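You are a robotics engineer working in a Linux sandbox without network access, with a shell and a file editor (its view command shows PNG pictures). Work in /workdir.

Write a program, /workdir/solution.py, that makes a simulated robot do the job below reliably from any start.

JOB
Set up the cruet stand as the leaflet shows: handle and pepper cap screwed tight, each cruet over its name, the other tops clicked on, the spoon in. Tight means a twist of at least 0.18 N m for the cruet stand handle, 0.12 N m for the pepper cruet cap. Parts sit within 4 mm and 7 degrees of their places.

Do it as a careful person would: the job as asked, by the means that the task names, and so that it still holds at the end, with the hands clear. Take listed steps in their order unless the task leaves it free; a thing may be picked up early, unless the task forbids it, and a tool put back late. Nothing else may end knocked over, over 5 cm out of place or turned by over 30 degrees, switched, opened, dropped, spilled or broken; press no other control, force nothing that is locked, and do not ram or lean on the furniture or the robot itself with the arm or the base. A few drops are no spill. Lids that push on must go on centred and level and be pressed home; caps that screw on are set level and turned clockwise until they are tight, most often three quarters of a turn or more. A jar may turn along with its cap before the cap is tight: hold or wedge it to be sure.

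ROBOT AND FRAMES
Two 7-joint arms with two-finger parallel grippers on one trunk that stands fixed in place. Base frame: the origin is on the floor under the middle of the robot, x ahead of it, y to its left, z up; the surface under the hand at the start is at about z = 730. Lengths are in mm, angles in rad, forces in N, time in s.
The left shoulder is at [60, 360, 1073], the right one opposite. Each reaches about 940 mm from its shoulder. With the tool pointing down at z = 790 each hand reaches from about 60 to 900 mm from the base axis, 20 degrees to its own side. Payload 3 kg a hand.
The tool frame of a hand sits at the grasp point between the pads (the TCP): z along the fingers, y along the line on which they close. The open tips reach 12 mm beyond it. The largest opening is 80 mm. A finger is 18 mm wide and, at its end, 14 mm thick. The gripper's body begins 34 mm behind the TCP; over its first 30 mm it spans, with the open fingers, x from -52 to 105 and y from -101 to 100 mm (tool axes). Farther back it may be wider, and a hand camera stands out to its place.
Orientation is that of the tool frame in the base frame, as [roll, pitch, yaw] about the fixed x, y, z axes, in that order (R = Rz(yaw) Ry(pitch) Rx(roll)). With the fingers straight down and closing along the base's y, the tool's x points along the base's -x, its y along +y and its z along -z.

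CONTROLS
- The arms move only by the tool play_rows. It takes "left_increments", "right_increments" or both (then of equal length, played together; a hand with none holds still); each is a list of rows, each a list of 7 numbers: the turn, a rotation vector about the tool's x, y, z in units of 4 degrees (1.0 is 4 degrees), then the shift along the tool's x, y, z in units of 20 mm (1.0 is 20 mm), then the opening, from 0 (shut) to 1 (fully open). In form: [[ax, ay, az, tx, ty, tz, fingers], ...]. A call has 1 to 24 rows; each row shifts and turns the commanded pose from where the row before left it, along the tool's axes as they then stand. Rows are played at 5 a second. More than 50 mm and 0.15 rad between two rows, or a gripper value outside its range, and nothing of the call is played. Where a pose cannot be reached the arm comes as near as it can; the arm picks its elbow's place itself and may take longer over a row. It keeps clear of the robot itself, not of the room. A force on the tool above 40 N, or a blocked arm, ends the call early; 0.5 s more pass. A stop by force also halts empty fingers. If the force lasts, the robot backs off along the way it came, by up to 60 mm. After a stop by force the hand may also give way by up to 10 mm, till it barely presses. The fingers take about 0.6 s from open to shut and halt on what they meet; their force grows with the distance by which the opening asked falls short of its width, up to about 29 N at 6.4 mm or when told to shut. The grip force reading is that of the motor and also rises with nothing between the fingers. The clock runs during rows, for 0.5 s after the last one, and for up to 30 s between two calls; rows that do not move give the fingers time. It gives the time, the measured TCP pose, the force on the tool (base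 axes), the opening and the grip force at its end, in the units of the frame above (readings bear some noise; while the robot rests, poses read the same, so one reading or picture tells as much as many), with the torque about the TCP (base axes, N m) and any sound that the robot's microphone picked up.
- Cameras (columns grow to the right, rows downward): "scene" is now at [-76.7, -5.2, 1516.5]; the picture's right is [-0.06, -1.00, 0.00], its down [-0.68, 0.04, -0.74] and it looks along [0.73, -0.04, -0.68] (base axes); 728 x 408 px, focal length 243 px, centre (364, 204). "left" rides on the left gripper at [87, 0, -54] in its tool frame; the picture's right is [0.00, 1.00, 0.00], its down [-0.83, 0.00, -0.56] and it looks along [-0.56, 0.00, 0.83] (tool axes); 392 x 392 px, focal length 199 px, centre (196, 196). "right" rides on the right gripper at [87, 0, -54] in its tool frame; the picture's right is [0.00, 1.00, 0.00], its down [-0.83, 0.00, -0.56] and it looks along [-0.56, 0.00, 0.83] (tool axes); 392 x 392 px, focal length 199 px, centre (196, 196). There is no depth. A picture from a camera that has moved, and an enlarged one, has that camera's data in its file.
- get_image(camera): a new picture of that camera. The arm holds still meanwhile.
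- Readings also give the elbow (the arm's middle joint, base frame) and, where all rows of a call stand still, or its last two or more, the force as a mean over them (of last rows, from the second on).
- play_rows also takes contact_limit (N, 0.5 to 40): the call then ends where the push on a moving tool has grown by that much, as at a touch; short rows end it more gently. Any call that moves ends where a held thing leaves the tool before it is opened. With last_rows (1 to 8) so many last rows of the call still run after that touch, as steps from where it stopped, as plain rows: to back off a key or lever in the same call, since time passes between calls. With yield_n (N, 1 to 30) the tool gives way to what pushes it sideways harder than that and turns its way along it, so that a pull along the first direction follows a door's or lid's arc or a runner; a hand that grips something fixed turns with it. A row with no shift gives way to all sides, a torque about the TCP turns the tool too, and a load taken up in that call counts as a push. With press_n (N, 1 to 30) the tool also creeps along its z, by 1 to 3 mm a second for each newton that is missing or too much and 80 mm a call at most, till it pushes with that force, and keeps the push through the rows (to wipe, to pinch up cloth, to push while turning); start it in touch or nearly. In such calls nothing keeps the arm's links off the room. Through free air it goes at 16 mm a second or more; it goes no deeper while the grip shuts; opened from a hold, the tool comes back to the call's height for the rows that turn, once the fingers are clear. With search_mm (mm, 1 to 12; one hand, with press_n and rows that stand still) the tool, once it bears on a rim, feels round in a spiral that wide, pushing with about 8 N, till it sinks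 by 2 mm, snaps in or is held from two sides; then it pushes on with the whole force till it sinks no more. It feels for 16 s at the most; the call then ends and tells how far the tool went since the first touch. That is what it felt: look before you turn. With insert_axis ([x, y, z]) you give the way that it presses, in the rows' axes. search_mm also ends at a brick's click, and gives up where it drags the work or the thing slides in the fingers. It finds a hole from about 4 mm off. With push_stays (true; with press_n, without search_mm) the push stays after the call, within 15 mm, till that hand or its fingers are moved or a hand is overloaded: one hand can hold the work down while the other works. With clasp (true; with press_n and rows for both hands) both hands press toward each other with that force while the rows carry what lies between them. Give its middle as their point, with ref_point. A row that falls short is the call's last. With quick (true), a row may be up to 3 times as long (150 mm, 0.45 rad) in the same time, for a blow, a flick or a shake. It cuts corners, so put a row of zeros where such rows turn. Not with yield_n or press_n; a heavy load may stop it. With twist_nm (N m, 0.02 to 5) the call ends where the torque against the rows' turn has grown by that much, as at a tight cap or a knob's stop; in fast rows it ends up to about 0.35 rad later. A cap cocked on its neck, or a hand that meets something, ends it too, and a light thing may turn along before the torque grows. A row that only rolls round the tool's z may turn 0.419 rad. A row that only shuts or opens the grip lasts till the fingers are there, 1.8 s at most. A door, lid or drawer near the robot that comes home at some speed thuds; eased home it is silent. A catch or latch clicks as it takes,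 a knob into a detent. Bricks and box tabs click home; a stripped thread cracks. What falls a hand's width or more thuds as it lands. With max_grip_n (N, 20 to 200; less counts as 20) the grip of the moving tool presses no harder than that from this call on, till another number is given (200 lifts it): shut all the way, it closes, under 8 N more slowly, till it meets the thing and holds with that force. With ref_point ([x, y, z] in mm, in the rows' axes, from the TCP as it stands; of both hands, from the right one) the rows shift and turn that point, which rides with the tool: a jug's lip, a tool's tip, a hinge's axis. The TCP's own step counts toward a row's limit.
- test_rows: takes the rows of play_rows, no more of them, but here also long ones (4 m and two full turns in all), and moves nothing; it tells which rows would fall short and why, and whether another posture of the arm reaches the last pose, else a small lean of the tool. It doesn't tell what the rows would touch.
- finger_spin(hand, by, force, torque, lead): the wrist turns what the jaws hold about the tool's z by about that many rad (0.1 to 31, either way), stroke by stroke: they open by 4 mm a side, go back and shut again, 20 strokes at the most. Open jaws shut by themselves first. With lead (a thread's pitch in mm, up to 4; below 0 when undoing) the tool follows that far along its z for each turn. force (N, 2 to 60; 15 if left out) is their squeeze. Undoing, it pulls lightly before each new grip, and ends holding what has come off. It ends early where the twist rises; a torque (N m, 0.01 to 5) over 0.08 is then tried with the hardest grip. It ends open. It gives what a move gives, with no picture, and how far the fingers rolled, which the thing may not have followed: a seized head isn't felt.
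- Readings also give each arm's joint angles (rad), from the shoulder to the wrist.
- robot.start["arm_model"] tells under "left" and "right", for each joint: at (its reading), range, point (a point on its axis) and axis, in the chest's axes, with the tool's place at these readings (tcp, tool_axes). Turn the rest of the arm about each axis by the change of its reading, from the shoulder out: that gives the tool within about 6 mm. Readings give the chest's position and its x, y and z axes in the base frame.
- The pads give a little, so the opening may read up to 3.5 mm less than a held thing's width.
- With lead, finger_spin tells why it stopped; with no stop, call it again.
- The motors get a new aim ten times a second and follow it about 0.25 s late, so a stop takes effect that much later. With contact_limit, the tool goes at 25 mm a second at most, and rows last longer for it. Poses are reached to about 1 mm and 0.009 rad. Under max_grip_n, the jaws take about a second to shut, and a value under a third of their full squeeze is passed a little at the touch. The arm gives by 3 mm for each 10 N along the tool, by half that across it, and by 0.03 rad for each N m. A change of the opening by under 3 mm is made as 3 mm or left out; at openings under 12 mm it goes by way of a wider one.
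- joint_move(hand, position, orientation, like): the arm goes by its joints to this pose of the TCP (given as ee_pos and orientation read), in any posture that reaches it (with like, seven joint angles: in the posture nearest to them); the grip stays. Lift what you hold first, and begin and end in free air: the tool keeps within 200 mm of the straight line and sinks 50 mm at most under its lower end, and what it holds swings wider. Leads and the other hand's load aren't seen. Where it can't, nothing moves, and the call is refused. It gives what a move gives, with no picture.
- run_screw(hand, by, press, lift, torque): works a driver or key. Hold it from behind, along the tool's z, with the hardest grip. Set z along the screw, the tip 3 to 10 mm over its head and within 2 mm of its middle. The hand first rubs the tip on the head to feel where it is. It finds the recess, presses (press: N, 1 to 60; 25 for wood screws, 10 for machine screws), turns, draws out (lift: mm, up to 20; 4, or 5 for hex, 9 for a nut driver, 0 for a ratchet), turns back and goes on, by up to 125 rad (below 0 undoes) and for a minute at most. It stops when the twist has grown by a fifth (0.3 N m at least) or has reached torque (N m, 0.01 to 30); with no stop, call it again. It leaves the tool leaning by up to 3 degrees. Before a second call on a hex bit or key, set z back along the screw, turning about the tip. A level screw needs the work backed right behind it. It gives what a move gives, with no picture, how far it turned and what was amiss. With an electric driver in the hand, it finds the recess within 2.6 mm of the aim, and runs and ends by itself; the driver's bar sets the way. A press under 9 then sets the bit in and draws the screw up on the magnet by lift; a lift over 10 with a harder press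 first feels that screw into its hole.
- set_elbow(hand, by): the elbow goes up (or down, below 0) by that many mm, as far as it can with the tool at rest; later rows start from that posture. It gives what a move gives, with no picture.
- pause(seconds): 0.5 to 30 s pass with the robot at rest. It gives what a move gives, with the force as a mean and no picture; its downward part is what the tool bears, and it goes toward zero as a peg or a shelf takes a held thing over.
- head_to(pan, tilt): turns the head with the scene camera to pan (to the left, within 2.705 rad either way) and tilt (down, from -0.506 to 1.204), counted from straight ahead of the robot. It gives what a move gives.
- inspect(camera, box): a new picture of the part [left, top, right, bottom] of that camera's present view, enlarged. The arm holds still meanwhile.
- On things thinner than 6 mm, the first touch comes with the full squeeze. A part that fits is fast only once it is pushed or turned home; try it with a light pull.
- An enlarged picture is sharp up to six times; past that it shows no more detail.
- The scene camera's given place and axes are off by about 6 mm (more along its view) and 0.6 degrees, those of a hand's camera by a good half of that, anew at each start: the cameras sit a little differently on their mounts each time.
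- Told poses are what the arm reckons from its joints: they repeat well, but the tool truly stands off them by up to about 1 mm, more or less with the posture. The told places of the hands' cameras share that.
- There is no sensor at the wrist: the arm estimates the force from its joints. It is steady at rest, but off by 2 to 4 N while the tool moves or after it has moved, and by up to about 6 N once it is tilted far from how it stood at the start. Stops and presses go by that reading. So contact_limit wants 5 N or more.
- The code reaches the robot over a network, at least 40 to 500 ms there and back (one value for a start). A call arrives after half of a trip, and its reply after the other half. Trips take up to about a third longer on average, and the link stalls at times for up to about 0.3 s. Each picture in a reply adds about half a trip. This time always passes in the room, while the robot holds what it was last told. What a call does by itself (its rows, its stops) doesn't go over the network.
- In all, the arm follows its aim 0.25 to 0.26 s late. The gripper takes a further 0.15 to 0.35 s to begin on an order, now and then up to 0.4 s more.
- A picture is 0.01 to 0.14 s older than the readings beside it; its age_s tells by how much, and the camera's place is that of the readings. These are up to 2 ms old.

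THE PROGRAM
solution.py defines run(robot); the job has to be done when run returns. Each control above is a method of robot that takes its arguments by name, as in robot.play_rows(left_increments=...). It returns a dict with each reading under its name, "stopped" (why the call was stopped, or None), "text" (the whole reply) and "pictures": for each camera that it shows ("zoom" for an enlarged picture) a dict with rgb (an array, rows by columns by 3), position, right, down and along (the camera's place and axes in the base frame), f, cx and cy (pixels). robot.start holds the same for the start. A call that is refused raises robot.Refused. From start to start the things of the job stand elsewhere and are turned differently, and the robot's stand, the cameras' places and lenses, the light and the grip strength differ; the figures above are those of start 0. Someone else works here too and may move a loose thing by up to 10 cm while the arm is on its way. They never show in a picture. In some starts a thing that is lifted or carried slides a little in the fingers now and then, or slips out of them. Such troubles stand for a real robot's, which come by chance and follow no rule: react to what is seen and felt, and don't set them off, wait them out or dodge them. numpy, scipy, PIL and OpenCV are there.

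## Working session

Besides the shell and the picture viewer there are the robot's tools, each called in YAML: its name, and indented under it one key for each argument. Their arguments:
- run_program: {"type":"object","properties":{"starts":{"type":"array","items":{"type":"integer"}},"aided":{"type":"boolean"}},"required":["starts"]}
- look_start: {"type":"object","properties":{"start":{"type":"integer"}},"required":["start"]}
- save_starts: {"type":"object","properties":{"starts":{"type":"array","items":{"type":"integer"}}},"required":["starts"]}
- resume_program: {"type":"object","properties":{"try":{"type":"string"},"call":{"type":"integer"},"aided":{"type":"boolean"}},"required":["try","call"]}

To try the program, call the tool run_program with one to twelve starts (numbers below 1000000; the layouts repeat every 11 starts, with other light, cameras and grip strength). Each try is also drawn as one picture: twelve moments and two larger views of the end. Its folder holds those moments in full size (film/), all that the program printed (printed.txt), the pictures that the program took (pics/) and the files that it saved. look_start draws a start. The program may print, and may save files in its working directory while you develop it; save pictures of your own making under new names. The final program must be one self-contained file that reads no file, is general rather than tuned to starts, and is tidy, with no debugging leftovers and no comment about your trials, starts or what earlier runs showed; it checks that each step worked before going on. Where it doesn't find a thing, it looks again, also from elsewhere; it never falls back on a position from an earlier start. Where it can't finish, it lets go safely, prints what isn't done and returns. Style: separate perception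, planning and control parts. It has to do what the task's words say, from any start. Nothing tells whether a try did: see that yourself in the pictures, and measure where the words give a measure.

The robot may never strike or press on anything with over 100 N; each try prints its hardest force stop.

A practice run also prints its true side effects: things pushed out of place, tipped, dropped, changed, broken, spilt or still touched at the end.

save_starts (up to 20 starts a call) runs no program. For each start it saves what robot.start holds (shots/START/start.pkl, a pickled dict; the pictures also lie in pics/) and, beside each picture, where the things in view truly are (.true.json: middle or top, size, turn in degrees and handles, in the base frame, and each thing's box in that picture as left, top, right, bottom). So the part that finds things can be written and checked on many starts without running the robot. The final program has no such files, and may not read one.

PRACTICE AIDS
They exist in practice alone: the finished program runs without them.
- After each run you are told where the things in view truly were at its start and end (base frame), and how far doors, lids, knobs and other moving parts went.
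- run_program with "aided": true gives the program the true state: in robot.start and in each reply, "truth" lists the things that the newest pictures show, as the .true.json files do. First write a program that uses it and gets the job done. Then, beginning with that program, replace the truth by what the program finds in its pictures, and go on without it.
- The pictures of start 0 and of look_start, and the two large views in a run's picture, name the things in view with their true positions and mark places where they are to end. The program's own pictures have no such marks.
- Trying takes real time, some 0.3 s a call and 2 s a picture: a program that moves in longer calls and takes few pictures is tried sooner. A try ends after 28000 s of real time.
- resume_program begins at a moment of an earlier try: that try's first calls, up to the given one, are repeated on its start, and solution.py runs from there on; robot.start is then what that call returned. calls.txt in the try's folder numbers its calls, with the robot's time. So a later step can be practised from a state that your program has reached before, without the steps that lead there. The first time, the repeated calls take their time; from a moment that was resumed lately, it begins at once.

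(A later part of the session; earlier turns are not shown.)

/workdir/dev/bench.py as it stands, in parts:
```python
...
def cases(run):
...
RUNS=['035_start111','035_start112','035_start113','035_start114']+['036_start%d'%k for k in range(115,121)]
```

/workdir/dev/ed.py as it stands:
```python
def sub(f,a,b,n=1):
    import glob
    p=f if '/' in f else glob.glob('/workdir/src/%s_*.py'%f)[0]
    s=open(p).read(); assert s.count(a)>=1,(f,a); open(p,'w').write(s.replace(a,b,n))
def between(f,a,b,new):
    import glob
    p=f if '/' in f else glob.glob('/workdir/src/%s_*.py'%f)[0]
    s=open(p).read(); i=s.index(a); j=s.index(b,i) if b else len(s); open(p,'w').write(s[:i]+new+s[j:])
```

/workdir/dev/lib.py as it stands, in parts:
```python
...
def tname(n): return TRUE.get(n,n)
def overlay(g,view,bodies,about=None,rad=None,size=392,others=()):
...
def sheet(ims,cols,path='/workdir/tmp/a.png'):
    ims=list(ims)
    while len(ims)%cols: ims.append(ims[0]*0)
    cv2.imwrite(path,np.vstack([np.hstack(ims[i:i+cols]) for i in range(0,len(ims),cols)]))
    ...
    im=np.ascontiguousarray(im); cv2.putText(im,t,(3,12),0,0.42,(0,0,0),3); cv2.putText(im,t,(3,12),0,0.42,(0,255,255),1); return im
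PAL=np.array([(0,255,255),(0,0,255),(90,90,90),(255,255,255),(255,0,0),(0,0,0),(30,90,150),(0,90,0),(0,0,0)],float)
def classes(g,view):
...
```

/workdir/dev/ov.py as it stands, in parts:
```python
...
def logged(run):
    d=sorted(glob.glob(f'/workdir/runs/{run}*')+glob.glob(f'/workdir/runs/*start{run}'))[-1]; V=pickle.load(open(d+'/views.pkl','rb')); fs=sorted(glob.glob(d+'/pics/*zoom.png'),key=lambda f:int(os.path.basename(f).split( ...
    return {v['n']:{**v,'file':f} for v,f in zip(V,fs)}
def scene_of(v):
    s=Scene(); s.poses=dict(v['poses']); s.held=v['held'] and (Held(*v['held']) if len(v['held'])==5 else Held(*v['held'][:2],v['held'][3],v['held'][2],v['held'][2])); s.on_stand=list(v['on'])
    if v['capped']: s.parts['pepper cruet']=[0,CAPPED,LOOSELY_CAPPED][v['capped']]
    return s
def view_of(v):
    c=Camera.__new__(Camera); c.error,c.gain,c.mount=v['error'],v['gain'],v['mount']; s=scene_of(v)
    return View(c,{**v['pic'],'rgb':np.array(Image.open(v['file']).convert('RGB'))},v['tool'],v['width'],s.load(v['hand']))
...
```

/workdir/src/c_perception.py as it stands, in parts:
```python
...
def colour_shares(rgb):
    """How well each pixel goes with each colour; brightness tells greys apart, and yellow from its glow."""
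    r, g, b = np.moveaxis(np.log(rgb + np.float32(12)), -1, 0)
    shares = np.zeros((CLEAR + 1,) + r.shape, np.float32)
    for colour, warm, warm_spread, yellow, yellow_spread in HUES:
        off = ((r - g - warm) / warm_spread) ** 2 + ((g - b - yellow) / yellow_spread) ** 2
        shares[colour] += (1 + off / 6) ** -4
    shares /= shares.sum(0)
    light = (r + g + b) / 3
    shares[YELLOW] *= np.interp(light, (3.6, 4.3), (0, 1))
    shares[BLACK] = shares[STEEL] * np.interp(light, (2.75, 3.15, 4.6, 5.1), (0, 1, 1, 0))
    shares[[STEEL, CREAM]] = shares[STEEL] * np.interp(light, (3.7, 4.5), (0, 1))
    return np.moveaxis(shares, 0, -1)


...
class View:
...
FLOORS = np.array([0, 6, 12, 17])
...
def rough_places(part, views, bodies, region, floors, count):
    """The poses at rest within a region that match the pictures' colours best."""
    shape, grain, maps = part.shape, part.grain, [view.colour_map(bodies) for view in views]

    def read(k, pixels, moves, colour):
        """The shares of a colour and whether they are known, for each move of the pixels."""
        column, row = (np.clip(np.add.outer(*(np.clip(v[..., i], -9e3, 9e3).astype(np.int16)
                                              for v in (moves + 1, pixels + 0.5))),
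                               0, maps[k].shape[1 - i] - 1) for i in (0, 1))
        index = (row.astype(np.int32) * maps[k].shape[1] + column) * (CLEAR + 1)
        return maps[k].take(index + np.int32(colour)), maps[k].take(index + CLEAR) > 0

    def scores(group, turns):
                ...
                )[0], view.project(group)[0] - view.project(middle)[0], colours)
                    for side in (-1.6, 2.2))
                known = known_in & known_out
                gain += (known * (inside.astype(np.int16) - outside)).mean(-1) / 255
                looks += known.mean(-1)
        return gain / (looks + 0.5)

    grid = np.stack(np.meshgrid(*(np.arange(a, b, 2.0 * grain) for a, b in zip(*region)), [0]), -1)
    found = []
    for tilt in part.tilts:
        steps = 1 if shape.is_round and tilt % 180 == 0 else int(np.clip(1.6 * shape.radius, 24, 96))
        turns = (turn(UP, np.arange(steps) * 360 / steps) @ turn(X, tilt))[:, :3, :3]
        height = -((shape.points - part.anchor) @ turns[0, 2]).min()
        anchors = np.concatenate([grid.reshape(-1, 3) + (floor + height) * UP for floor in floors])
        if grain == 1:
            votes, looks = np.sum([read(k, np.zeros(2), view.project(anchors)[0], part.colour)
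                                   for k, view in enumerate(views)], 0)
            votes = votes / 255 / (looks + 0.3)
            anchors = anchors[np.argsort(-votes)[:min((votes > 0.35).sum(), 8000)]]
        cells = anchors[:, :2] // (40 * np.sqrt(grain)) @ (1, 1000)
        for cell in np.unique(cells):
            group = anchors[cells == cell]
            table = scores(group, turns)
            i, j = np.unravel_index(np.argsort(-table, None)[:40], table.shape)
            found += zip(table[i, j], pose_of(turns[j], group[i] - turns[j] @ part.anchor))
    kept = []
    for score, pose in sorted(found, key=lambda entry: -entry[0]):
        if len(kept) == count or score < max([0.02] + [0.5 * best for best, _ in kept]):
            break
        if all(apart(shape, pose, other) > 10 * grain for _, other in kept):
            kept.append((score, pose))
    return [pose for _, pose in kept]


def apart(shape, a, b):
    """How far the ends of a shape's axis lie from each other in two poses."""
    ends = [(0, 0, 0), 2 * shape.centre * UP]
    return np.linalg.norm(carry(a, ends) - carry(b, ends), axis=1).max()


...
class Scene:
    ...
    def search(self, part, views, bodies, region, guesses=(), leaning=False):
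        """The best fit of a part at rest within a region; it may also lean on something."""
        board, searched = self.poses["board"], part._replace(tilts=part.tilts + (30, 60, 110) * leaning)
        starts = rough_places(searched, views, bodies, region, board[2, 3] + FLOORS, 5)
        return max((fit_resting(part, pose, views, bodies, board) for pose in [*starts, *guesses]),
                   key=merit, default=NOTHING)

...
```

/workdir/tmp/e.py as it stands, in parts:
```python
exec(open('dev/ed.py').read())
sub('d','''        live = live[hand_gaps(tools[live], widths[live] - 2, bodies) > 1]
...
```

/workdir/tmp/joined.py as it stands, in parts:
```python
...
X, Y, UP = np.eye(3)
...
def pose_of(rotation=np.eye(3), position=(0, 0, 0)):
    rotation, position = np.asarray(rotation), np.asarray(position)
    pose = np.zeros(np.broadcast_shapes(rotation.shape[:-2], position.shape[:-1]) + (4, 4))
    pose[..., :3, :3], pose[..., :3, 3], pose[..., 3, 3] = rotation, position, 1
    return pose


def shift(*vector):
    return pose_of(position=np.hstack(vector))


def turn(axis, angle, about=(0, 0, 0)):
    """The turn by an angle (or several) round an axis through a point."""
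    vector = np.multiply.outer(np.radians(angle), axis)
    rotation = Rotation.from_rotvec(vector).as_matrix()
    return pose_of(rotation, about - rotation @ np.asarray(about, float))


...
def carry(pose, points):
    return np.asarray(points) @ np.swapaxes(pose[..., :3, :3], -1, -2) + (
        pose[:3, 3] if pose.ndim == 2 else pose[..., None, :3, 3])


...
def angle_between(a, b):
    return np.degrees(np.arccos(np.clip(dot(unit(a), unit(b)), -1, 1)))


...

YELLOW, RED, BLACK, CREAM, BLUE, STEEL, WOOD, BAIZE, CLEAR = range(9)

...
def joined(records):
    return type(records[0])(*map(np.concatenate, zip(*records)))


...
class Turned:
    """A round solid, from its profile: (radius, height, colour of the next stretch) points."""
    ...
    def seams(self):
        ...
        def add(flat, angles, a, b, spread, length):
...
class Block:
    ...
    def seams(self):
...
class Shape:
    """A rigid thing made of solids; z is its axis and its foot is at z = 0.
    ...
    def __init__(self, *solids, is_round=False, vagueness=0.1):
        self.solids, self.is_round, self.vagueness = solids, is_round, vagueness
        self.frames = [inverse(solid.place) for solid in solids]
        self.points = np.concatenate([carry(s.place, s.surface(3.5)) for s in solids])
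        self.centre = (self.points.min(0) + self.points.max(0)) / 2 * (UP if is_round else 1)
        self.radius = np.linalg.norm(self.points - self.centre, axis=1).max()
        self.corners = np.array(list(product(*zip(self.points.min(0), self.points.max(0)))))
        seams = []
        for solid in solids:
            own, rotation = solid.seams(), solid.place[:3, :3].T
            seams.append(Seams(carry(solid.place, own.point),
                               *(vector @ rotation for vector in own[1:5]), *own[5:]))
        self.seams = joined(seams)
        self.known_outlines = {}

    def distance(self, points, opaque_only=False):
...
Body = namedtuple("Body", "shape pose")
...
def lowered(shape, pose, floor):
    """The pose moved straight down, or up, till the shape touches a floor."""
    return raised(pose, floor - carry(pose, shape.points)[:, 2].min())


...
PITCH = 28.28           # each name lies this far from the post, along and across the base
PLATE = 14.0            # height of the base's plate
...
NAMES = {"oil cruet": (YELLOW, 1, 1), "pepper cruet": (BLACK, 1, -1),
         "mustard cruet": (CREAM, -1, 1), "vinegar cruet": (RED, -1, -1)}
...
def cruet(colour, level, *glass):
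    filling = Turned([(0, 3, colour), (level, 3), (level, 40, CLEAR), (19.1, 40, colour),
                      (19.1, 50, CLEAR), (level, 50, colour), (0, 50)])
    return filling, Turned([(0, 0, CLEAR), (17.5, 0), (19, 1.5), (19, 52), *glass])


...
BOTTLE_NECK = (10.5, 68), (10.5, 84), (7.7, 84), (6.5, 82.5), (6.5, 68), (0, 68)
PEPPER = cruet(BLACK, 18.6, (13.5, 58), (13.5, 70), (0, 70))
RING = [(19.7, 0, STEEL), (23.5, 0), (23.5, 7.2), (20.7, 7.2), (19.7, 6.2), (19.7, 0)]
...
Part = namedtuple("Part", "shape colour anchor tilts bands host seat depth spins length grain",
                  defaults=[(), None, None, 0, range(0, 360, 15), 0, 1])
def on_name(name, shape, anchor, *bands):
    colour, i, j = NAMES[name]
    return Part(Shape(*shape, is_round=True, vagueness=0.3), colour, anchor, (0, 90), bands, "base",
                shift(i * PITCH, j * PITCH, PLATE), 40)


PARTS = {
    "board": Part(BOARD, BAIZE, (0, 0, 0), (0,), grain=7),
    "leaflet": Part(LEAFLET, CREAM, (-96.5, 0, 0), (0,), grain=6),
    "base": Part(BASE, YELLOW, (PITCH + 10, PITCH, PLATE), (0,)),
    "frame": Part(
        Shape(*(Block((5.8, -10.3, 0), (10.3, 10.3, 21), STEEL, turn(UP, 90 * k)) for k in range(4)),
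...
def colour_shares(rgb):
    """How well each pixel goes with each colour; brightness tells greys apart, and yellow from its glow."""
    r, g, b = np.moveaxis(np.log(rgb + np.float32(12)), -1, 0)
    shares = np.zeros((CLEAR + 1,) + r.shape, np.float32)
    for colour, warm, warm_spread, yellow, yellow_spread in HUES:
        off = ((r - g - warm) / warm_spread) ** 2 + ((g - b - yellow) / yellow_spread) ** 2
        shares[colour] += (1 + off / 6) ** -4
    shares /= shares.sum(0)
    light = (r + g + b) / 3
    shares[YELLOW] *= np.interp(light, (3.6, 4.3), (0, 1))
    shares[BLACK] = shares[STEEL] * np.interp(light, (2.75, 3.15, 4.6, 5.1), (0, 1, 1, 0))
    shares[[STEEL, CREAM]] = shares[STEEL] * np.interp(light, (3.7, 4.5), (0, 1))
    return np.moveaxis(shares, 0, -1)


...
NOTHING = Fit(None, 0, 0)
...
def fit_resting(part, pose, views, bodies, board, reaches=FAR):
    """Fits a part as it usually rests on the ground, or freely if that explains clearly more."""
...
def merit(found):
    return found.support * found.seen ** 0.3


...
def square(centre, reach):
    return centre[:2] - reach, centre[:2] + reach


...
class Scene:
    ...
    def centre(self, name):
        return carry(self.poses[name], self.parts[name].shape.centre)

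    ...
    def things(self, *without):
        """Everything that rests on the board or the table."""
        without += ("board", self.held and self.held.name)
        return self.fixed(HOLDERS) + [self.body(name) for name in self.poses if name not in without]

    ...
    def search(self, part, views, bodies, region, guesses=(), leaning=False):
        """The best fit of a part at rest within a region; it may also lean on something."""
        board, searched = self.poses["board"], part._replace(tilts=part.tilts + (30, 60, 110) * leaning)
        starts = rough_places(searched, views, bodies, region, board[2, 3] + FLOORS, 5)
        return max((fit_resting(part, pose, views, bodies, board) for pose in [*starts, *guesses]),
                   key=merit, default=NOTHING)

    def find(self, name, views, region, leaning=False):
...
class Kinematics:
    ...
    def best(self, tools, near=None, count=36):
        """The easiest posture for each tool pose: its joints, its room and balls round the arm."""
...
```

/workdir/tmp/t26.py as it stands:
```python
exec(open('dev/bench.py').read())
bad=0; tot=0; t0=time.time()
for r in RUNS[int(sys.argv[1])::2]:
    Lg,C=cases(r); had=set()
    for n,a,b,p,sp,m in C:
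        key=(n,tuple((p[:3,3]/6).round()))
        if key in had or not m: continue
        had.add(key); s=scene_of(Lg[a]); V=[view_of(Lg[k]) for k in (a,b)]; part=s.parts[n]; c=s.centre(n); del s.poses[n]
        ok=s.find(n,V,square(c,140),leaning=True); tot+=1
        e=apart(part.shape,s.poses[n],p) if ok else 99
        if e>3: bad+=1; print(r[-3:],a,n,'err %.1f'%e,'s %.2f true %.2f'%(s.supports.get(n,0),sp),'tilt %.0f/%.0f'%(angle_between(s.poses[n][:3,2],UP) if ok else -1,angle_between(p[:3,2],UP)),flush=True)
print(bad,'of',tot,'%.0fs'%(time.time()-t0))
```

View /workdir/tmp/a.png

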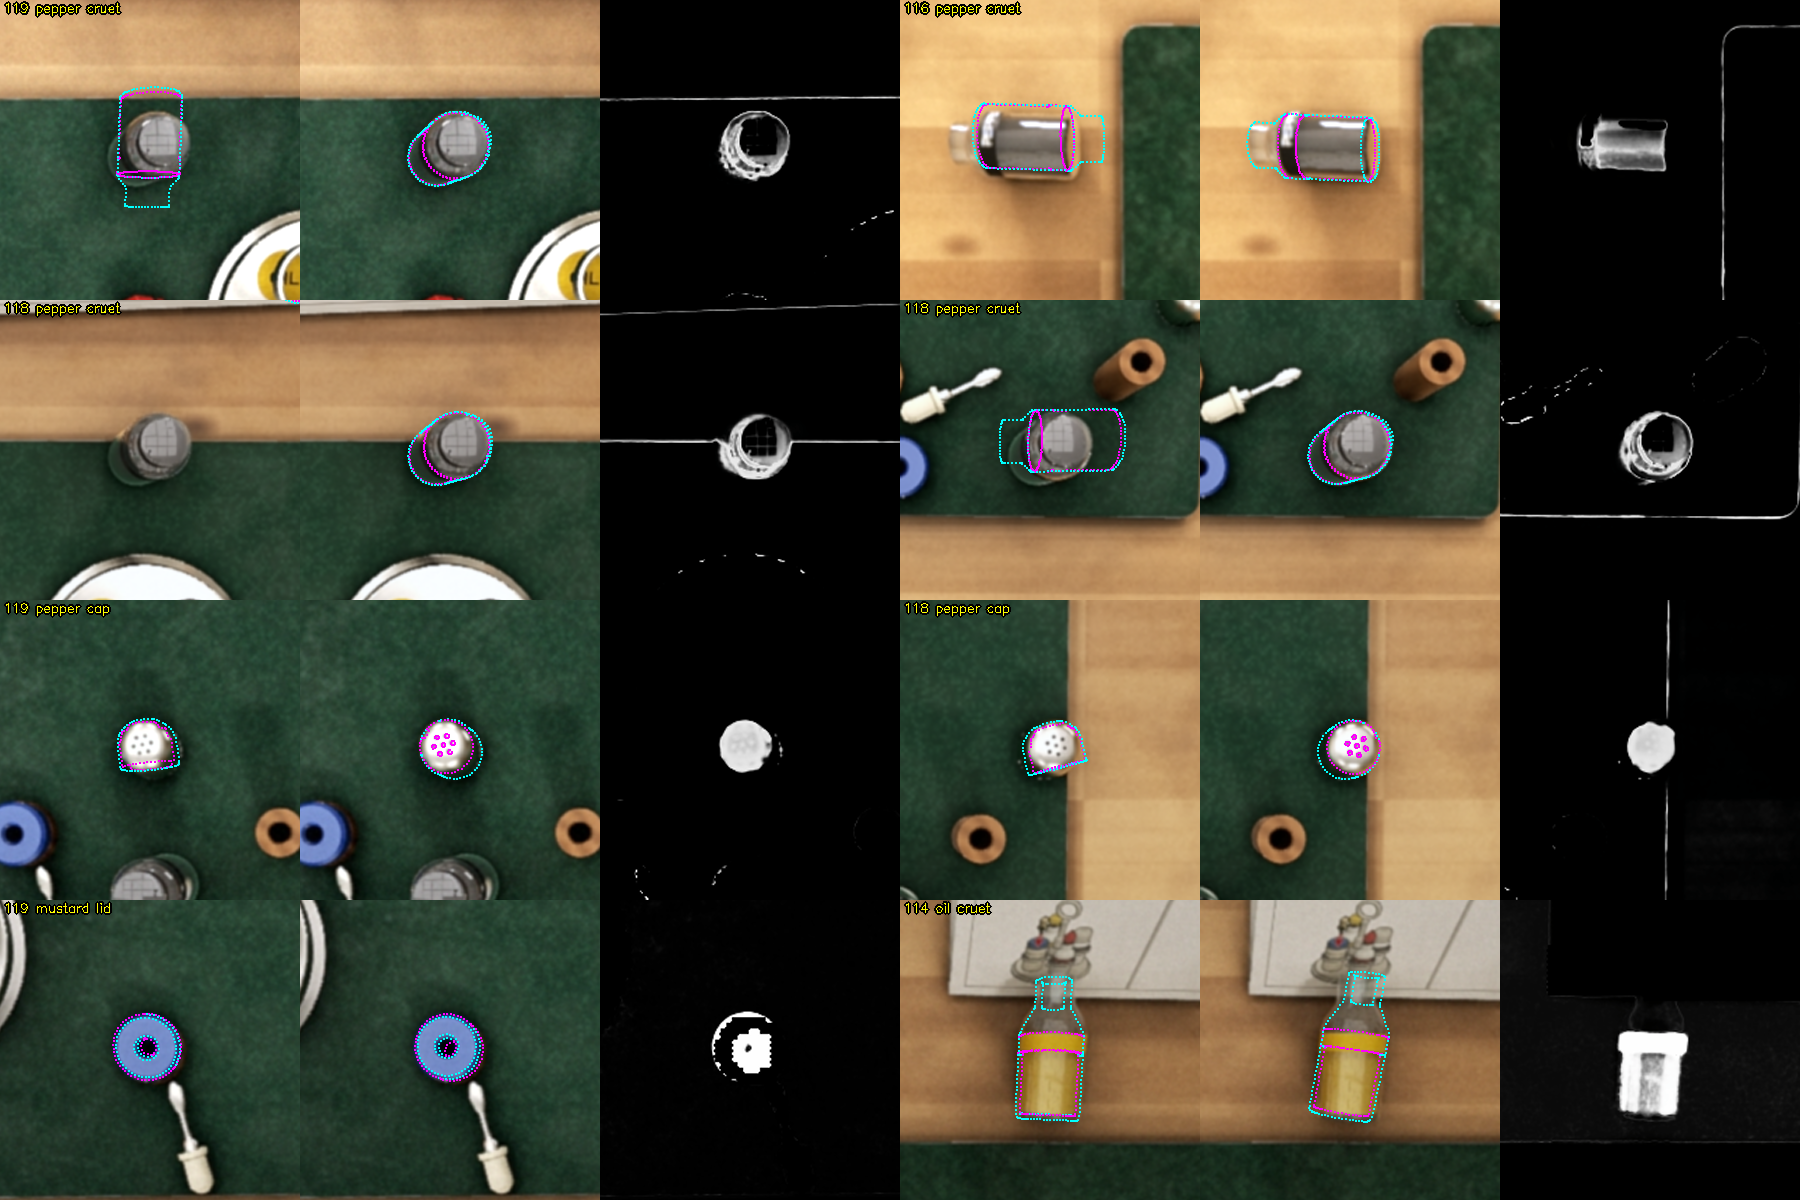

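```bash
cd /workdir; export OMP_NUM_THREADS=1 OPENBLAS_NUM_THREADS=1; cat dev/ed.py; python - <<'E'
exec(open('dev/ed.py').read())
sub('a',"YELLOW, RED, BLACK, CREAM, BLUE, STEEL, WOOD, BAIZE, CLEAR = range(9)","YELLOW, RED, BLACK, GREY, CREAM, BLUE, STEEL, WOOD, BAIZE, CLEAR = range(10)")
sub('b',"PEPPER = cruet(BLACK,","PEPPER = cruet(GREY,")
sub('b',"""    colour, i, j = NAMES[name]
    return Part(Shape(*shape, is_round=True, vagueness=0.3), colour, anchor, (0, 90), bands, "base",
                shift(i * PITCH, j * PITCH, PLATE), 40)""","""    _, i, j = NAMES[name]
    return Part(Shape(*shape, is_round=True, vagueness=0.3), shape[0].colours[0], anchor, (0, 90), bands,
                "base", shift(i * PITCH, j * PITCH, PLATE), 40)""")
sub('c',"""    shares[[STEEL, CREAM]] =""","""    shares[GREY] = shares[STEEL] * np.interp(light, (2.75, 3.15, 5.2, 5.5), (0, 1, 1, 0))
    shares[[STEEL, CREAM]] =""")
sub('c',"""    found = []
    for tilt in part.tilts:
        steps =""","""    kept = []
    for tilt in part.tilts:
        steps =""")
between('c',"""        cells = anchors[:, :2] //""","""def apart(""","""        cells, found, distinct = anchors[:, :2] // (40 * np.sqrt(grain)) @ (1, 1000), [], []
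        for cell in np.unique(cells):
            group = anchors[cells == cell]
            table = scores(group, turns)
            i, j = np.unravel_index(np.argsort(-table, None)[:40], table.shape)
            found += zip(table[i, j], pose_of(turns[j], group[i] - turns[j] @ part.anchor))
        for score, pose in sorted(found, key=lambda entry: -entry[0]):
            if len(distinct) < count and all(apart(shape, pose, old) > 10 * grain for _, old in distinct):
                distinct.append((score, pose))
        kept += distinct
    least = max([0.02] + [0.4 * score for score, _ in kept])
    return [pose for score, pose in kept if score > least]


""")
sub('c',"""the pictures' colours best.""","""the pictures' colours best, some for each tilt.""")
sub('c',"board[2, 3] + FLOORS, 5)","board[2, 3] + FLOORS, 3)")
E
sed -i 's/PAL=np.array(\[(0,255,255),(0,0,255),(90,90,90),/PAL=np.array([(0,255,255),(0,0,255),(90,90,90),(0,0,0),/; s/col==8/col==9/' dev/lib.py
sed -n '/^def rough_places/,/^def apart/p' src/c_perception.py | tail -28
b(){ python tmp/t26.py 0 > tmp/o1.txt & python tmp/t26.py 1 > tmp/o2.txt; wait; cat tmp/o1.txt tmp/o2.txt; }
b
```

```text
def sub(f,a,b,n=1):
    import glob
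    p=f if '/' in f else glob.glob('/workdir/src/%s_*.py'%f)[0]
    s=open(p).read(); assert s.count(a)>=1,(f,a); open(p,'w').write(s.replace(a,b,n))
def between(f,a,b,new):
    import glob
    p=f if '/' in f else glob.glob('/workdir/src/%s_*.py'%f)[0]
    s=open(p).read(); i=s.index(a); j=s.index(b,i) if b else len(s); open(p,'w').write(s[:i]+new+s[j:])

    grid = np.stack(np.meshgrid(*(np.arange(a, b, 2.0 * grain) for a, b in zip(*region)), [0]), -1)
    kept = []
    for tilt in part.tilts:
        steps = 1 if shape.is_round and tilt % 180 == 0 else int(np.clip(1.6 * shape.radius, 24, 96))
        turns = (turn(UP, np.arange(steps) * 360 / steps) @ turn(X, tilt))[:, :3, :3]
        height = -((shape.points - part.anchor) @ turns[0, 2]).min()
        anchors = np.concatenate([grid.reshape(-1, 3) + (floor + height) * UP for floor in floors])
        if grain == 1:
            votes, looks = np.sum([read(k, np.zeros(2), view.project(anchors)[0], part.colour)
                                   for k, view in enumerate(views)], 0)
            votes = votes / 255 / (looks + 0.3)
            anchors = anchors[np.argsort(-votes)[:min((votes > 0.35).sum(), 8000)]]
        cells, found, distinct = anchors[:, :2] // (40 * np.sqrt(grain)) @ (1, 1000), [], []
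        for cell in np.unique(cells):
            group = anchors[cells == cell]
            table = scores(group, turns)
            i, j = np.unravel_index(np.argsort(-table, None)[:40], table.shape)
            found += zip(table[i, j], pose_of(turns[j], group[i] - turns[j] @ part.anchor))
        for score, pose in sorted(found, key=lambda entry: -entry[0]):
            if len(distinct) < count and all(apart(shape, pose, old) > 10 * grain for _, old in distinct):
                distinct.append((score, pose))
        kept += distinct
    least = max([0.02] + [0.4 * score for score, _ in kept])
    return [pose for score, pose in kept if score > least]


def apart(shape, a, b):
111 513 oil cruet err 3.4 s 0.46 true 0.52 tilt 90/92
115 1062 spoon err 5.4 s 0.72 true 0.49 tilt 95/95
117 1002 spoon err 3.5 s 0.73 true 0.56 tilt 95/95
119 680 pepper cap err 20.5 s 0.43 true 0.43 tilt 90/0
4 of 64 310s
114 414 pepper cruet err 4.3 s 0.34 true 0.39 tilt 90/90
114 598 oil cruet err 6.2 s 0.51 true 0.48 tilt 82/83
116 413 pepper cruet err 69.2 s 0.28 true 0.30 tilt 0/91
118 688 vinegar cruet err 3.7 s 0.47 true 0.53 tilt 90/92
4 of 69 302s
```

```bash
cd /workdir; export OMP_NUM_THREADS=1 OPENBLAS_NUM_THREADS=1; python - <<'E'
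exec(open('dev/ed.py').read())
sub('a',"""        self.seams = joined(seams)
""","""        self.seams = joined(seams)
        self.coloured = self.seams.point[self.seams.colour_a != CLEAR]
""")
sub('c',"""        return max((fit_resting(part, pose, views, bodies, board) for pose in [*starts, *guesses]),
                   key=merit, default=NOTHING)
""","""        best = max((fit_resting(part, pose, views, bodies, board) for pose in [*starts, *guesses]),
                   key=merit, default=NOTHING)
        if best.support and abs(best.pose[2, 2]) < 0.7:
            ends = carry(best.pose, part.shape.coloured)
            end_for_end = turn(UP, 180, (ends.min(0) + ends.max(0)) / 2) @ best.pose
            best = max(best, fit_resting(part, end_for_end, views, bodies, board), key=merit)
        return best
""")
E
cat > tmp/t28.py <<'E'
exec(open('dev/bench.py').read())
def reaches(run):
    d=sorted(glob.glob(f'/workdir/runs/{run}*'))[-1]; out=[]; ov=[]; cur=None; mode=None
    for l in open(d+'/log.txt'):
        if l.startswith('study '): ov=[]; mode='s'
        elif l.startswith('survey'): mode=None
        elif l.startswith('reach_for'): cur=[' '.join(re.split(' (left|right) ',l[10:])[:1])]+ov[-2:]; mode='r'
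        elif l.startswith('    look'):
            k=int(l.split()[1])
            if mode=='s': ov.append(k)
            elif mode=='r':
                cur.append(k)
                if len(cur)==5: out.append(cur); mode=None
        elif l.startswith('!!!'): 
            if mode=='r' and len(cur)==4: out.append(cur)
            mode=None
    return out
t0=time.time(); tot=0
for r in RUNS[int(sys.argv[1])::2]:
    Lg=logged(r); had=set()
    for n,*ks in reaches(r):
        s=scene_of(Lg[ks[2]]); V=[view_of(Lg[k]) for k in ks]; part=s.parts[n]; B=s.things(n); t=Lg[ks[-1]]['truth'].get(tname(n))
        key=(n,tuple((s.centre(n)/6).round()))
        if key in had: continue
        had.add(key); tot+=1
        a=fit_resting(part,s.poses[n],V,B,s.poses['board']); b=s.search(part,V,B,square(s.centre(n),30),[],True)
        if b.pose is None or apart(part.shape,a.pose,b.pose)>3:
            e=lambda f: '%.1f t%.0f'%(np.linalg.norm(carry(f.pose,PARTS[n].shape.centre)-t['centre']),angle_between(f.pose[:3,2],UP)) if t and f.pose is not None else '-'
            print(r[-3:],ks,n,'tracked %.2f (%.2f) %s | search %.2f (%.2f) %s'%(a.support,merit(a),e(a),b.support,merit(b),e(b)),'true tilt',t and t['tilt'],flush=True)
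print(tot,'%.0fs'%(time.time()-t0))
E
python tmp/t28.py 0 > tmp/o1.txt & python tmp/t28.py 1 > tmp/o2.txt; wait; cat tmp/o1.txt tmp/o2.txt
```

```text
113 [243, 247, 259, 262] handle tracked 0.70 (6.79) 1.9 t92 | search 0.39 (3.78) 2.7 t92 true tilt 92
115 [294, 298, 308, 311] handle tracked 0.66 (6.46) 1.2 t92 | search 0.18 (1.75) 18.0 t92 true tilt 92
117 [240, 244, 254, 257] handle tracked 0.52 (5.09) 1.4 t92 | search 0.18 (1.73) 10.7 t92 true tilt 92
119 [237, 241, 246, 249] handle tracked 0.65 (6.44) 2.1 t92 | search 0.27 (2.69) 9.1 t92 true tilt 92
65 504s
112 [208, 215, 221, 224] handle tracked 0.62 (6.09) 1.7 t92 | search 0.25 (2.47) 39.5 t92 true tilt 92
114 [271, 275, 287, 290] handle tracked 0.62 (6.03) 0.9 t92 | search 0.34 (3.31) 5.2 t92 true tilt 92
116 [254, 258, 264, 267] handle tracked 0.67 (6.53) 1.7 t92 | search 0.40 (3.90) 2.9 t92 true tilt 92
116 [424, 428, 437, 440] pepper cruet tracked 0.26 (2.25) 15.9 t90 | search 0.29 (2.50) 1.5 t90 true tilt 91
116 [470, 474, 480, 483] pepper cruet tracked 0.29 (2.55) 1.6 t90 | search 0.27 (2.37) 17.1 t90 true tilt 91
116 [860, 867, 876, 879] oil stopper tracked 0.35 (2.33) 1.0 t82 | search 0.79 (5.24) 1.5 t82 true tilt 82
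118 [368, 372, 381, 384] handle tracked 0.65 (6.31) 1.1 t92 | search 0.27 (2.65) 7.7 t92 true tilt 92
120 [306, 310, 317, 320] handle tracked 0.64 (6.28) 0.9 t92 | search 0.26 (2.45) 37.5 t92 true tilt 92
120 [360, 367, 430, 433] handle tracked 0.56 (4.39) 1.1 t92 | search 0.24 (1.80) 38.7 t92 true tilt 92
74 570s
```

```bash
cd /workdir; export OMP_NUM_THREADS=1 OPENBLAS_NUM_THREADS=1; cat > tmp/t29.py <<'E'
exec(open('dev/bench.py').read())
ims=[]
for r,ks in (('036_start116',(470,474,480,483)),):
    Lg=logged(r); s=scene_of(Lg[ks[-1]]); n='pepper cruet'; V=[view_of(Lg[k]) for k in ks]; part=s.parts[n]
    f=fit_resting(part,s.poses[n],V,s.things(n),s.poses['board'])
    for v in V[1:]: ims+=[overlay(g,v,[],s.centre(n),48,500),overlay(g,v,[Body(part.shape,f.pose)],s.centre(n),48,500)]
Lg=logged('035_start114'); C=cases('035_start114')[1]
n,a,b,p,sp,m=[c for c in C if c[1]==414 and c[5]][0]; ks=[k for k in sorted(Lg) if k>b][1]; v=view_of(Lg[ks]); c=carry(p,part.shape.centre)
ims+=[overlay(g,v,[],c,48,500),overlay(g,v,[Body(part.shape,scene_of(Lg[ks]).poses[n])],c,48,500)]
sheet(ims,4)
E
python tmp/t29.py
```

```text
(no output)
```

View /workdir/tmp/a.png

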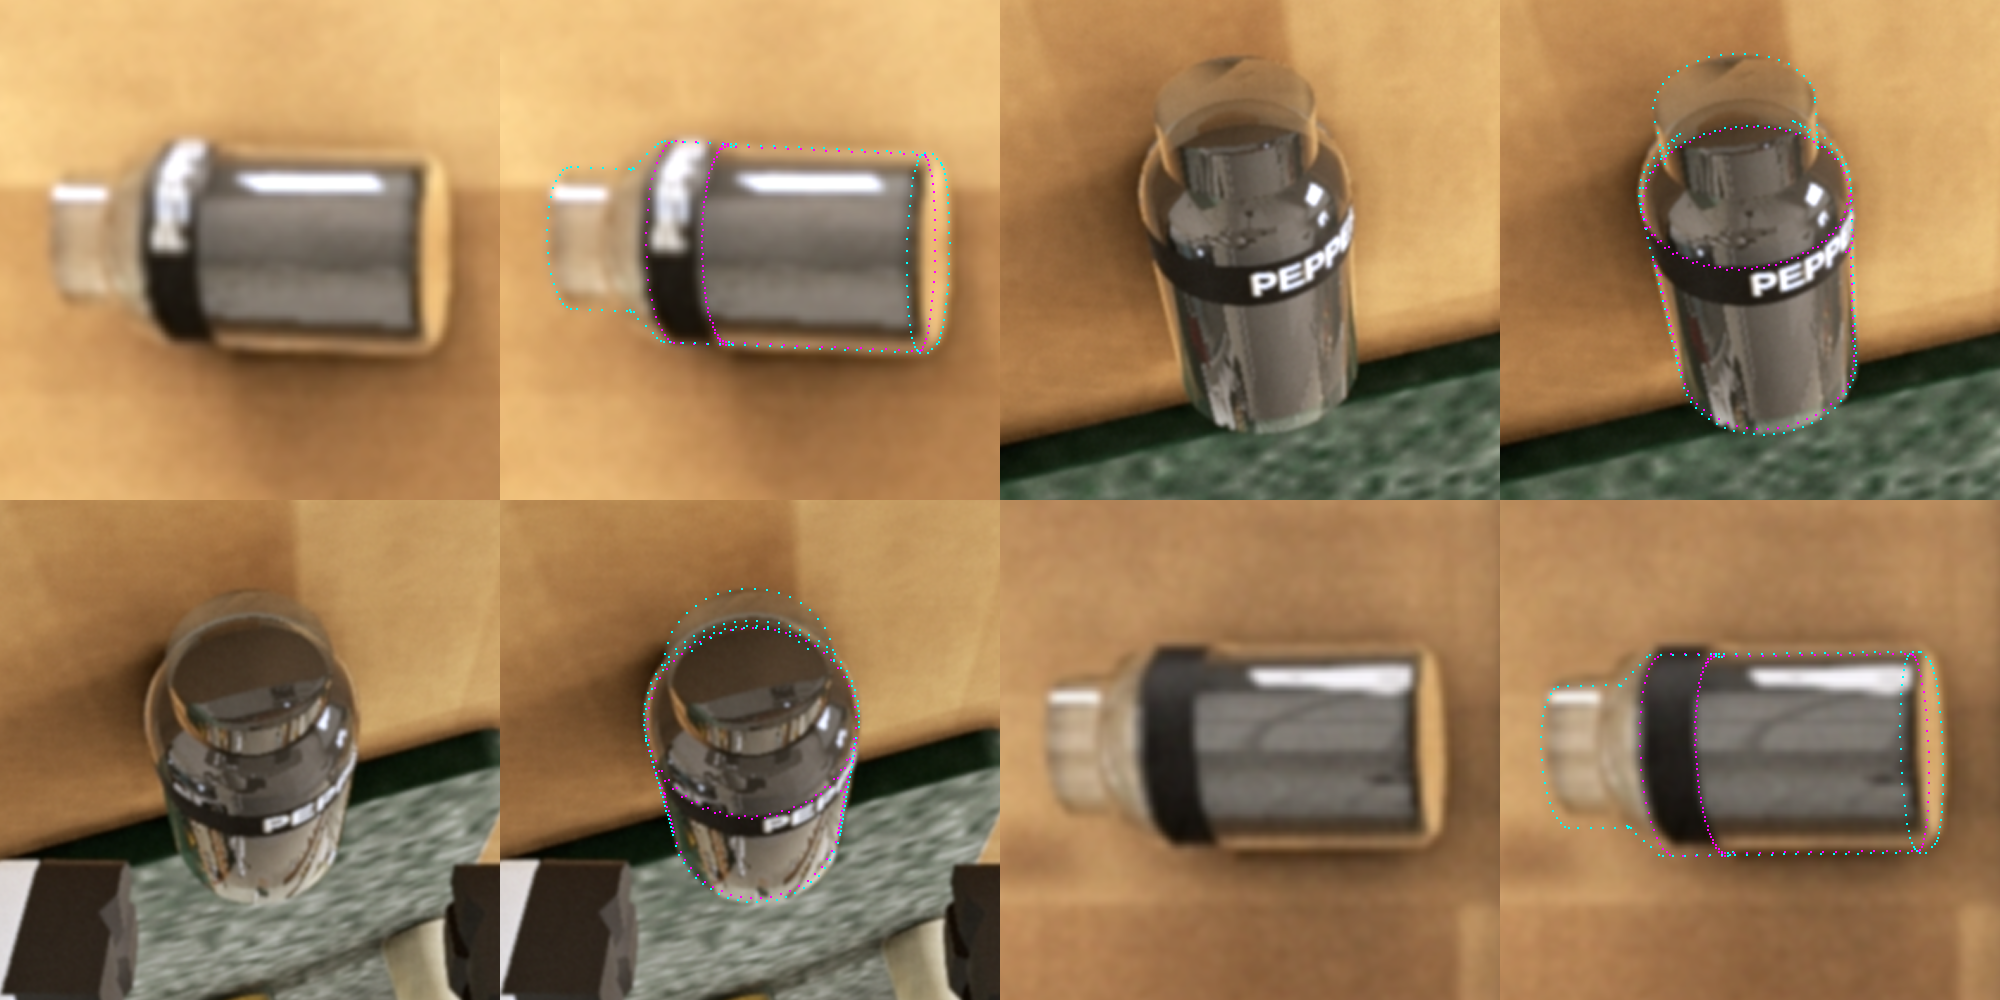

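```bash
cd /workdir; export OMP_NUM_THREADS=1 OPENBLAS_NUM_THREADS=1; cat > tmp/t30.py <<'E'
exec(open('dev/bench.py').read())
def model(level,z0,band,top=None,two=False):
    fill=Turned([(0,z0,GREY),(level,z0),(level,40,CLEAR),(19.1,40,band),(19.1,50,CLEAR),(level,50,GREY)]+(top or [(0,50)]))
    glass=Turned([(0,0,CLEAR),(17.5,0),(19,1.5),(19,52),(13.5,58),(13.5,70),(0,70)])
    return PARTS['pepper cruet']._replace(shape=Shape(fill,glass,is_round=True,vagueness=0.3))
M={'now':model(18.6,3,GREY),'16.5':model(16.5,4,GREY),'16.5b':model(16.5,4,BLACK),'16.5bt':model(16.5,4,BLACK,[(16.5,51),(11,56),(0,56)]),'17.5b':model(17.5,4,BLACK)}
print(list(M))
for r in RUNS[int(sys.argv[1])::2]:
    Lg,C=cases(r); had=set(); ks=sorted(Lg)
    for n,a,b,p,sp,m in C:
        key=(n,tuple((p[:3,3]/10).round()))
        if key in had or n!='pepper cruet': continue
        had.add(key); s=scene_of(Lg[a]); V=[view_of(Lg[k]) for k in (a,b)]; B=s.things(n); out=[]; t=Lg[a]['truth'][n]
        for part in M.values():
            f=fit_resting(part,p,V,B,s.poses['board'])
            if abs(p[2,2])<0.7: w=fit_resting(part,turn(UP,180,carry(p,26*UP))@p,V,B,s.poses['board']).support
            else: w=max(fit_resting(part,lowered(part.shape,shift(p[:3,3])@turn(UP,az)@turn(X,90)@shift(0,0,-30),p[2,3]),V,B,s.poses['board']).support for az in (0,90,180,270))
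            out.append('%.2f/%.2f e%.1f'%(f.support,w,np.linalg.norm((carry(f.pose,part.shape.centre)-t['centre'])[:2])))
        print(r[-3:],a,'t%2.0f z%.0f'%(t['tilt'],t['centre'][2]),' | '.join(out),flush=True)
E
python tmp/t30.py 0 > tmp/o1.txt & python tmp/t30.py 1 > tmp/o2.txt; wait; cat tmp/o1.txt tmp/o2.txt
```

```text
['now', '16.5', '16.5b', '16.5bt', '17.5b']
111 159 t 0 z777 0.46/0.26 e1.4 | 0.40/0.25 e1.5 | 0.40/0.24 e1.5 | 0.44/0.26 e1.6 | 0.41/0.25 e1.2
111 381 t 0 z777 0.47/0.27 e0.2 | 0.40/0.28 e0.4 | 0.40/0.28 e0.4 | 0.44/0.29 e0.6 | 0.41/0.27 e0.2
113 415 t 0 z777 0.45/0.25 e1.1 | 0.42/0.27 e1.1 | 0.42/0.25 e1.1 | 0.44/0.26 e1.1 | 0.42/0.25 e1.3
113 453 t 0 z777 0.48/0.27 e0.7 | 0.46/0.26 e0.6 | 0.45/0.26 e0.7 | 0.49/0.26 e0.7 | 0.45/0.27 e1.2
113 496 t 0 z777 0.49/0.26 e1.1 | 0.43/0.27 e0.9 | 0.43/0.27 e0.9 | 0.46/0.27 e0.9 | 0.44/0.27 e0.9
115 441 t 0 z777 0.40/0.22 e0.7 | 0.38/0.22 e0.6 | 0.38/0.21 e0.6 | 0.40/0.21 e0.8 | 0.39/0.20 e0.3
115 449 t 0 z777 0.40/0.22 e0.7 | 0.39/0.22 e0.3 | 0.39/0.21 e0.3 | 0.41/0.22 e0.6 | 0.39/0.21 e0.3
115 502 t 0 z777 0.52/0.26 e0.4 | 0.43/0.28 e0.6 | 0.43/0.28 e0.4 | 0.45/0.29 e0.3 | 0.46/0.28 e0.3
117 401 t 0 z777 0.45/0.26 e1.2 | 0.41/0.27 e1.3 | 0.40/0.26 e1.3 | 0.45/0.29 e1.2 | 0.42/0.26 e1.6
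117 453 t 0 z777 0.48/0.26 e0.6 | 0.40/0.27 e0.7 | 0.40/0.26 e0.7 | 0.43/0.27 e0.6 | 0.43/0.26 e0.2
119 546 t 0 z777 0.40/0.21 e0.9 | 0.38/0.22 e0.6 | 0.38/0.21 e0.6 | 0.40/0.22 e0.4 | 0.38/0.20 e0.7
119 592 t 0 z777 0.44/0.24 e0.9 | 0.40/0.25 e0.7 | 0.40/0.23 e0.6 | 0.43/0.25 e0.8 | 0.41/0.23 e1.2
119 629 t 0 z777 0.45/0.24 e0.4 | 0.41/0.25 e0.1 | 0.41/0.23 e0.1 | 0.45/0.25 e0.2 | 0.42/0.23 e0.4
119 669 t 0 z777 0.47/0.27 e1.1 | 0.41/0.28 e1.1 | 0.41/0.26 e1.1 | 0.44/0.28 e1.1 | 0.42/0.26 e1.2
119 680 t 0 z777 0.47/0.27 e1.3 | 0.42/0.26 e1.3 | 0.42/0.25 e1.3 | 0.45/0.27 e1.3 | 0.43/0.25 e1.7
['now', '16.5', '16.5b', '16.5bt', '17.5b']
112 432 t 0 z777 0.44/0.26 e1.7 | 0.42/0.25 e1.7 | 0.42/0.24 e1.7 | 0.45/0.26 e1.7 | 0.42/0.24 e1.3
112 478 t 0 z777 0.49/0.25 e1.0 | 0.40/0.26 e1.1 | 0.40/0.25 e1.2 | 0.44/0.26 e0.9 | 0.43/0.24 e1.2
114 414 t90 z749 0.34/0.31 e3.2 | 0.37/0.31 e1.6 | 0.39/0.31 e1.8 | 0.38/0.30 e1.6 | 0.37/0.32 e2.7
114 460 t 0 z777 0.48/0.25 e1.7 | 0.42/0.26 e1.8 | 0.43/0.27 e1.8 | 0.46/0.26 e1.8 | 0.44/0.27 e1.7
116 413 t91 z748 0.29/0.27 e0.8 | 0.32/0.28 e2.2 | 0.32/0.28 e2.5 | 0.32/0.28 e3.1 | 0.29/0.26 e0.5
116 506 t 0 z777 0.52/0.28 e0.3 | 0.44/0.28 e0.3 | 0.43/0.27 e0.3 | 0.48/0.29 e0.4 | 0.46/0.28 e0.4
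118 211 t 0 z777 0.45/0.25 e0.3 | 0.39/0.24 e0.3 | 0.39/0.22 e0.3 | 0.40/0.23 e0.5 | 0.42/0.23 e0.8
118 242 t 0 z777 0.48/0.26 e1.1 | 0.44/0.25 e1.2 | 0.43/0.24 e1.1 | 0.47/0.25 e1.1 | 0.42/0.25 e1.2
118 506 t 0 z777 0.49/0.25 e0.5 | 0.42/0.28 e0.4 | 0.42/0.25 e0.4 | 0.45/0.28 e0.5 | 0.44/0.25 e0.5
120 154 t 0 z777 0.43/0.23 e1.3 | 0.39/0.22 e1.0 | 0.39/0.22 e1.1 | 0.40/0.22 e1.1 | 0.41/0.22 e1.1
120 577 t 0 z777 0.50/0.26 e0.0 | 0.41/0.27 e0.2 | 0.40/0.26 e0.2 | 0.45/0.27 e0.2 | 0.43/0.26 e0.4
```

```bash
cd /workdir; export OMP_NUM_THREADS=1 OPENBLAS_NUM_THREADS=1; python - <<'E'
exec(open('dev/ed.py').read())
sub('a',"YELLOW, RED, BLACK, GREY, CREAM, BLUE, STEEL, WOOD, BAIZE, CLEAR = range(10)","YELLOW, RED, JET, BLACK, GREY, CREAM, BLUE, STEEL, WOOD, BAIZE, CLEAR = range(11)")
sub('c',"""    shares[BLACK] = shares[STEEL] *""","""    shares[JET] = (shares[STEEL] + shares[WOOD]) * np.interp(light, (3.8, 4.3), (1, 0))
    shares[BLACK] = shares[STEEL] *""")
s=open('tmp/t30.py').read()
i=s.index("M={"); j=s.index("\n",i)
s=s[:i]+"T=[(16.5,51),(11,56),(0,56)]; M={'now':model(18.6,3,GREY),'18.6j':model(18.6,3,JET),'16.5j':model(16.5,4,JET),'16.5jt':model(16.5,5,JET,T),'18.6jt':model(18.6,4,JET,T)}"+s[j:]
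open('tmp/t30.py','w').write(s)
E
sed -i 's/PAL=np.array(\[(0,255,255),(0,0,255),/PAL=np.array([(0,255,255),(0,0,255),(0,0,0),/; s/col==9/col==10/' dev/lib.py
python tmp/t30.py 0 > tmp/o1.txt & python tmp/t30.py 1 > tmp/o2.txt; wait; cat tmp/o1.txt tmp/o2.txt | cut -c1-130
```

```text
['now', '18.6j', '16.5j', '16.5jt', '18.6jt']
111 159 t 0 z777 0.46/0.26 e1.4 | 0.43/0.23 e1.4 | 0.36/0.21 e1.6 | 0.41/0.25 e1.7 | 0.43/0.24 e1.4
111 381 t 0 z777 0.47/0.27 e0.2 | 0.46/0.23 e0.2 | 0.38/0.22 e0.6 | 0.43/0.26 e0.6 | 0.45/0.25 e0.1
113 415 t 0 z777 0.45/0.25 e1.1 | 0.43/0.21 e1.2 | 0.39/0.22 e1.1 | 0.41/0.25 e1.1 | 0.43/0.23 e1.1
113 453 t 0 z777 0.48/0.27 e0.7 | 0.43/0.24 e0.7 | 0.40/0.24 e1.0 | 0.43/0.24 e0.8 | 0.43/0.25 e0.7
113 496 t 0 z777 0.49/0.26 e1.1 | 0.48/0.22 e1.2 | 0.42/0.23 e0.9 | 0.45/0.25 e1.0 | 0.48/0.24 e1.2
115 441 t 0 z777 0.40/0.22 e0.7 | 0.38/0.19 e0.9 | 0.37/0.19 e0.7 | 0.39/0.21 e0.9 | 0.38/0.20 e0.9
115 449 t 0 z777 0.40/0.22 e0.7 | 0.38/0.20 e0.9 | 0.37/0.19 e0.4 | 0.39/0.21 e0.7 | 0.38/0.20 e0.9
115 502 t 0 z777 0.52/0.26 e0.4 | 0.50/0.22 e0.4 | 0.42/0.22 e0.4 | 0.43/0.27 e0.3 | 0.49/0.25 e0.4
117 401 t 0 z777 0.45/0.26 e1.2 | 0.44/0.22 e1.2 | 0.39/0.22 e1.3 | 0.43/0.26 e1.2 | 0.44/0.25 e1.2
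117 453 t 0 z777 0.48/0.26 e0.6 | 0.48/0.24 e0.5 | 0.40/0.24 e0.6 | 0.43/0.25 e0.5 | 0.48/0.24 e0.6
119 546 t 0 z777 0.40/0.21 e0.9 | 0.37/0.18 e0.8 | 0.37/0.19 e0.5 | 0.39/0.21 e0.3 | 0.38/0.19 e0.7
119 592 t 0 z777 0.44/0.24 e0.9 | 0.43/0.21 e0.9 | 0.38/0.20 e0.6 | 0.41/0.24 e0.8 | 0.43/0.22 e1.0
119 629 t 0 z777 0.45/0.24 e0.4 | 0.43/0.21 e0.4 | 0.38/0.21 e0.1 | 0.42/0.24 e0.2 | 0.44/0.22 e0.4
119 669 t 0 z777 0.47/0.27 e1.1 | 0.44/0.21 e1.1 | 0.37/0.22 e1.0 | 0.41/0.25 e1.1 | 0.44/0.24 e1.1
119 680 t 0 z777 0.47/0.27 e1.3 | 0.44/0.22 e1.3 | 0.38/0.22 e1.3 | 0.41/0.25 e1.3 | 0.44/0.25 e1.3
['now', '18.6j', '16.5j', '16.5jt', '18.6jt']
112 432 t 0 z777 0.44/0.26 e1.7 | 0.41/0.23 e1.8 | 0.39/0.21 e1.9 | 0.41/0.24 e2.0 | 0.41/0.24 e1.8
112 478 t 0 z777 0.49/0.25 e1.0 | 0.47/0.21 e1.1 | 0.39/0.20 e1.1 | 0.43/0.24 e0.9 | 0.47/0.22 e1.1
114 414 t90 z749 0.34/0.31 e3.2 | 0.38/0.28 e2.9 | 0.41/0.28 e1.7 | 0.40/0.28 e1.7 | 0.37/0.27 e2.8
114 460 t 0 z777 0.48/0.25 e1.7 | 0.45/0.21 e1.7 | 0.40/0.22 e1.8 | 0.42/0.24 e1.8 | 0.45/0.22 e1.7
116 413 t91 z748 0.29/0.27 e0.8 | 0.31/0.23 e0.6 | 0.34/0.27 e2.3 | 0.35/0.26 e2.8 | 0.31/0.24 e0.9
116 506 t 0 z777 0.52/0.28 e0.3 | 0.50/0.24 e0.3 | 0.40/0.24 e0.4 | 0.44/0.27 e0.3 | 0.49/0.26 e0.4
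118 211 t 0 z777 0.45/0.25 e0.3 | 0.43/0.22 e0.3 | 0.37/0.21 e0.6 | 0.38/0.23 e0.7 | 0.43/0.22 e0.3
118 242 t 0 z777 0.48/0.26 e1.1 | 0.44/0.22 e1.2 | 0.39/0.19 e1.1 | 0.43/0.24 e1.1 | 0.44/0.23 e1.1
118 506 t 0 z777 0.49/0.25 e0.5 | 0.48/0.20 e0.6 | 0.40/0.21 e0.5 | 0.43/0.25 e0.5 | 0.47/0.24 e0.6
120 154 t 0 z777 0.43/0.23 e1.3 | 0.43/0.18 e1.2 | 0.39/0.19 e1.0 | 0.41/0.22 e0.9 | 0.42/0.21 e1.2
120 577 t 0 z777 0.50/0.26 e0.0 | 0.49/0.23 e0.1 | 0.39/0.22 e0.4 | 0.43/0.25 e0.2 | 0.49/0.25 e0.1
```

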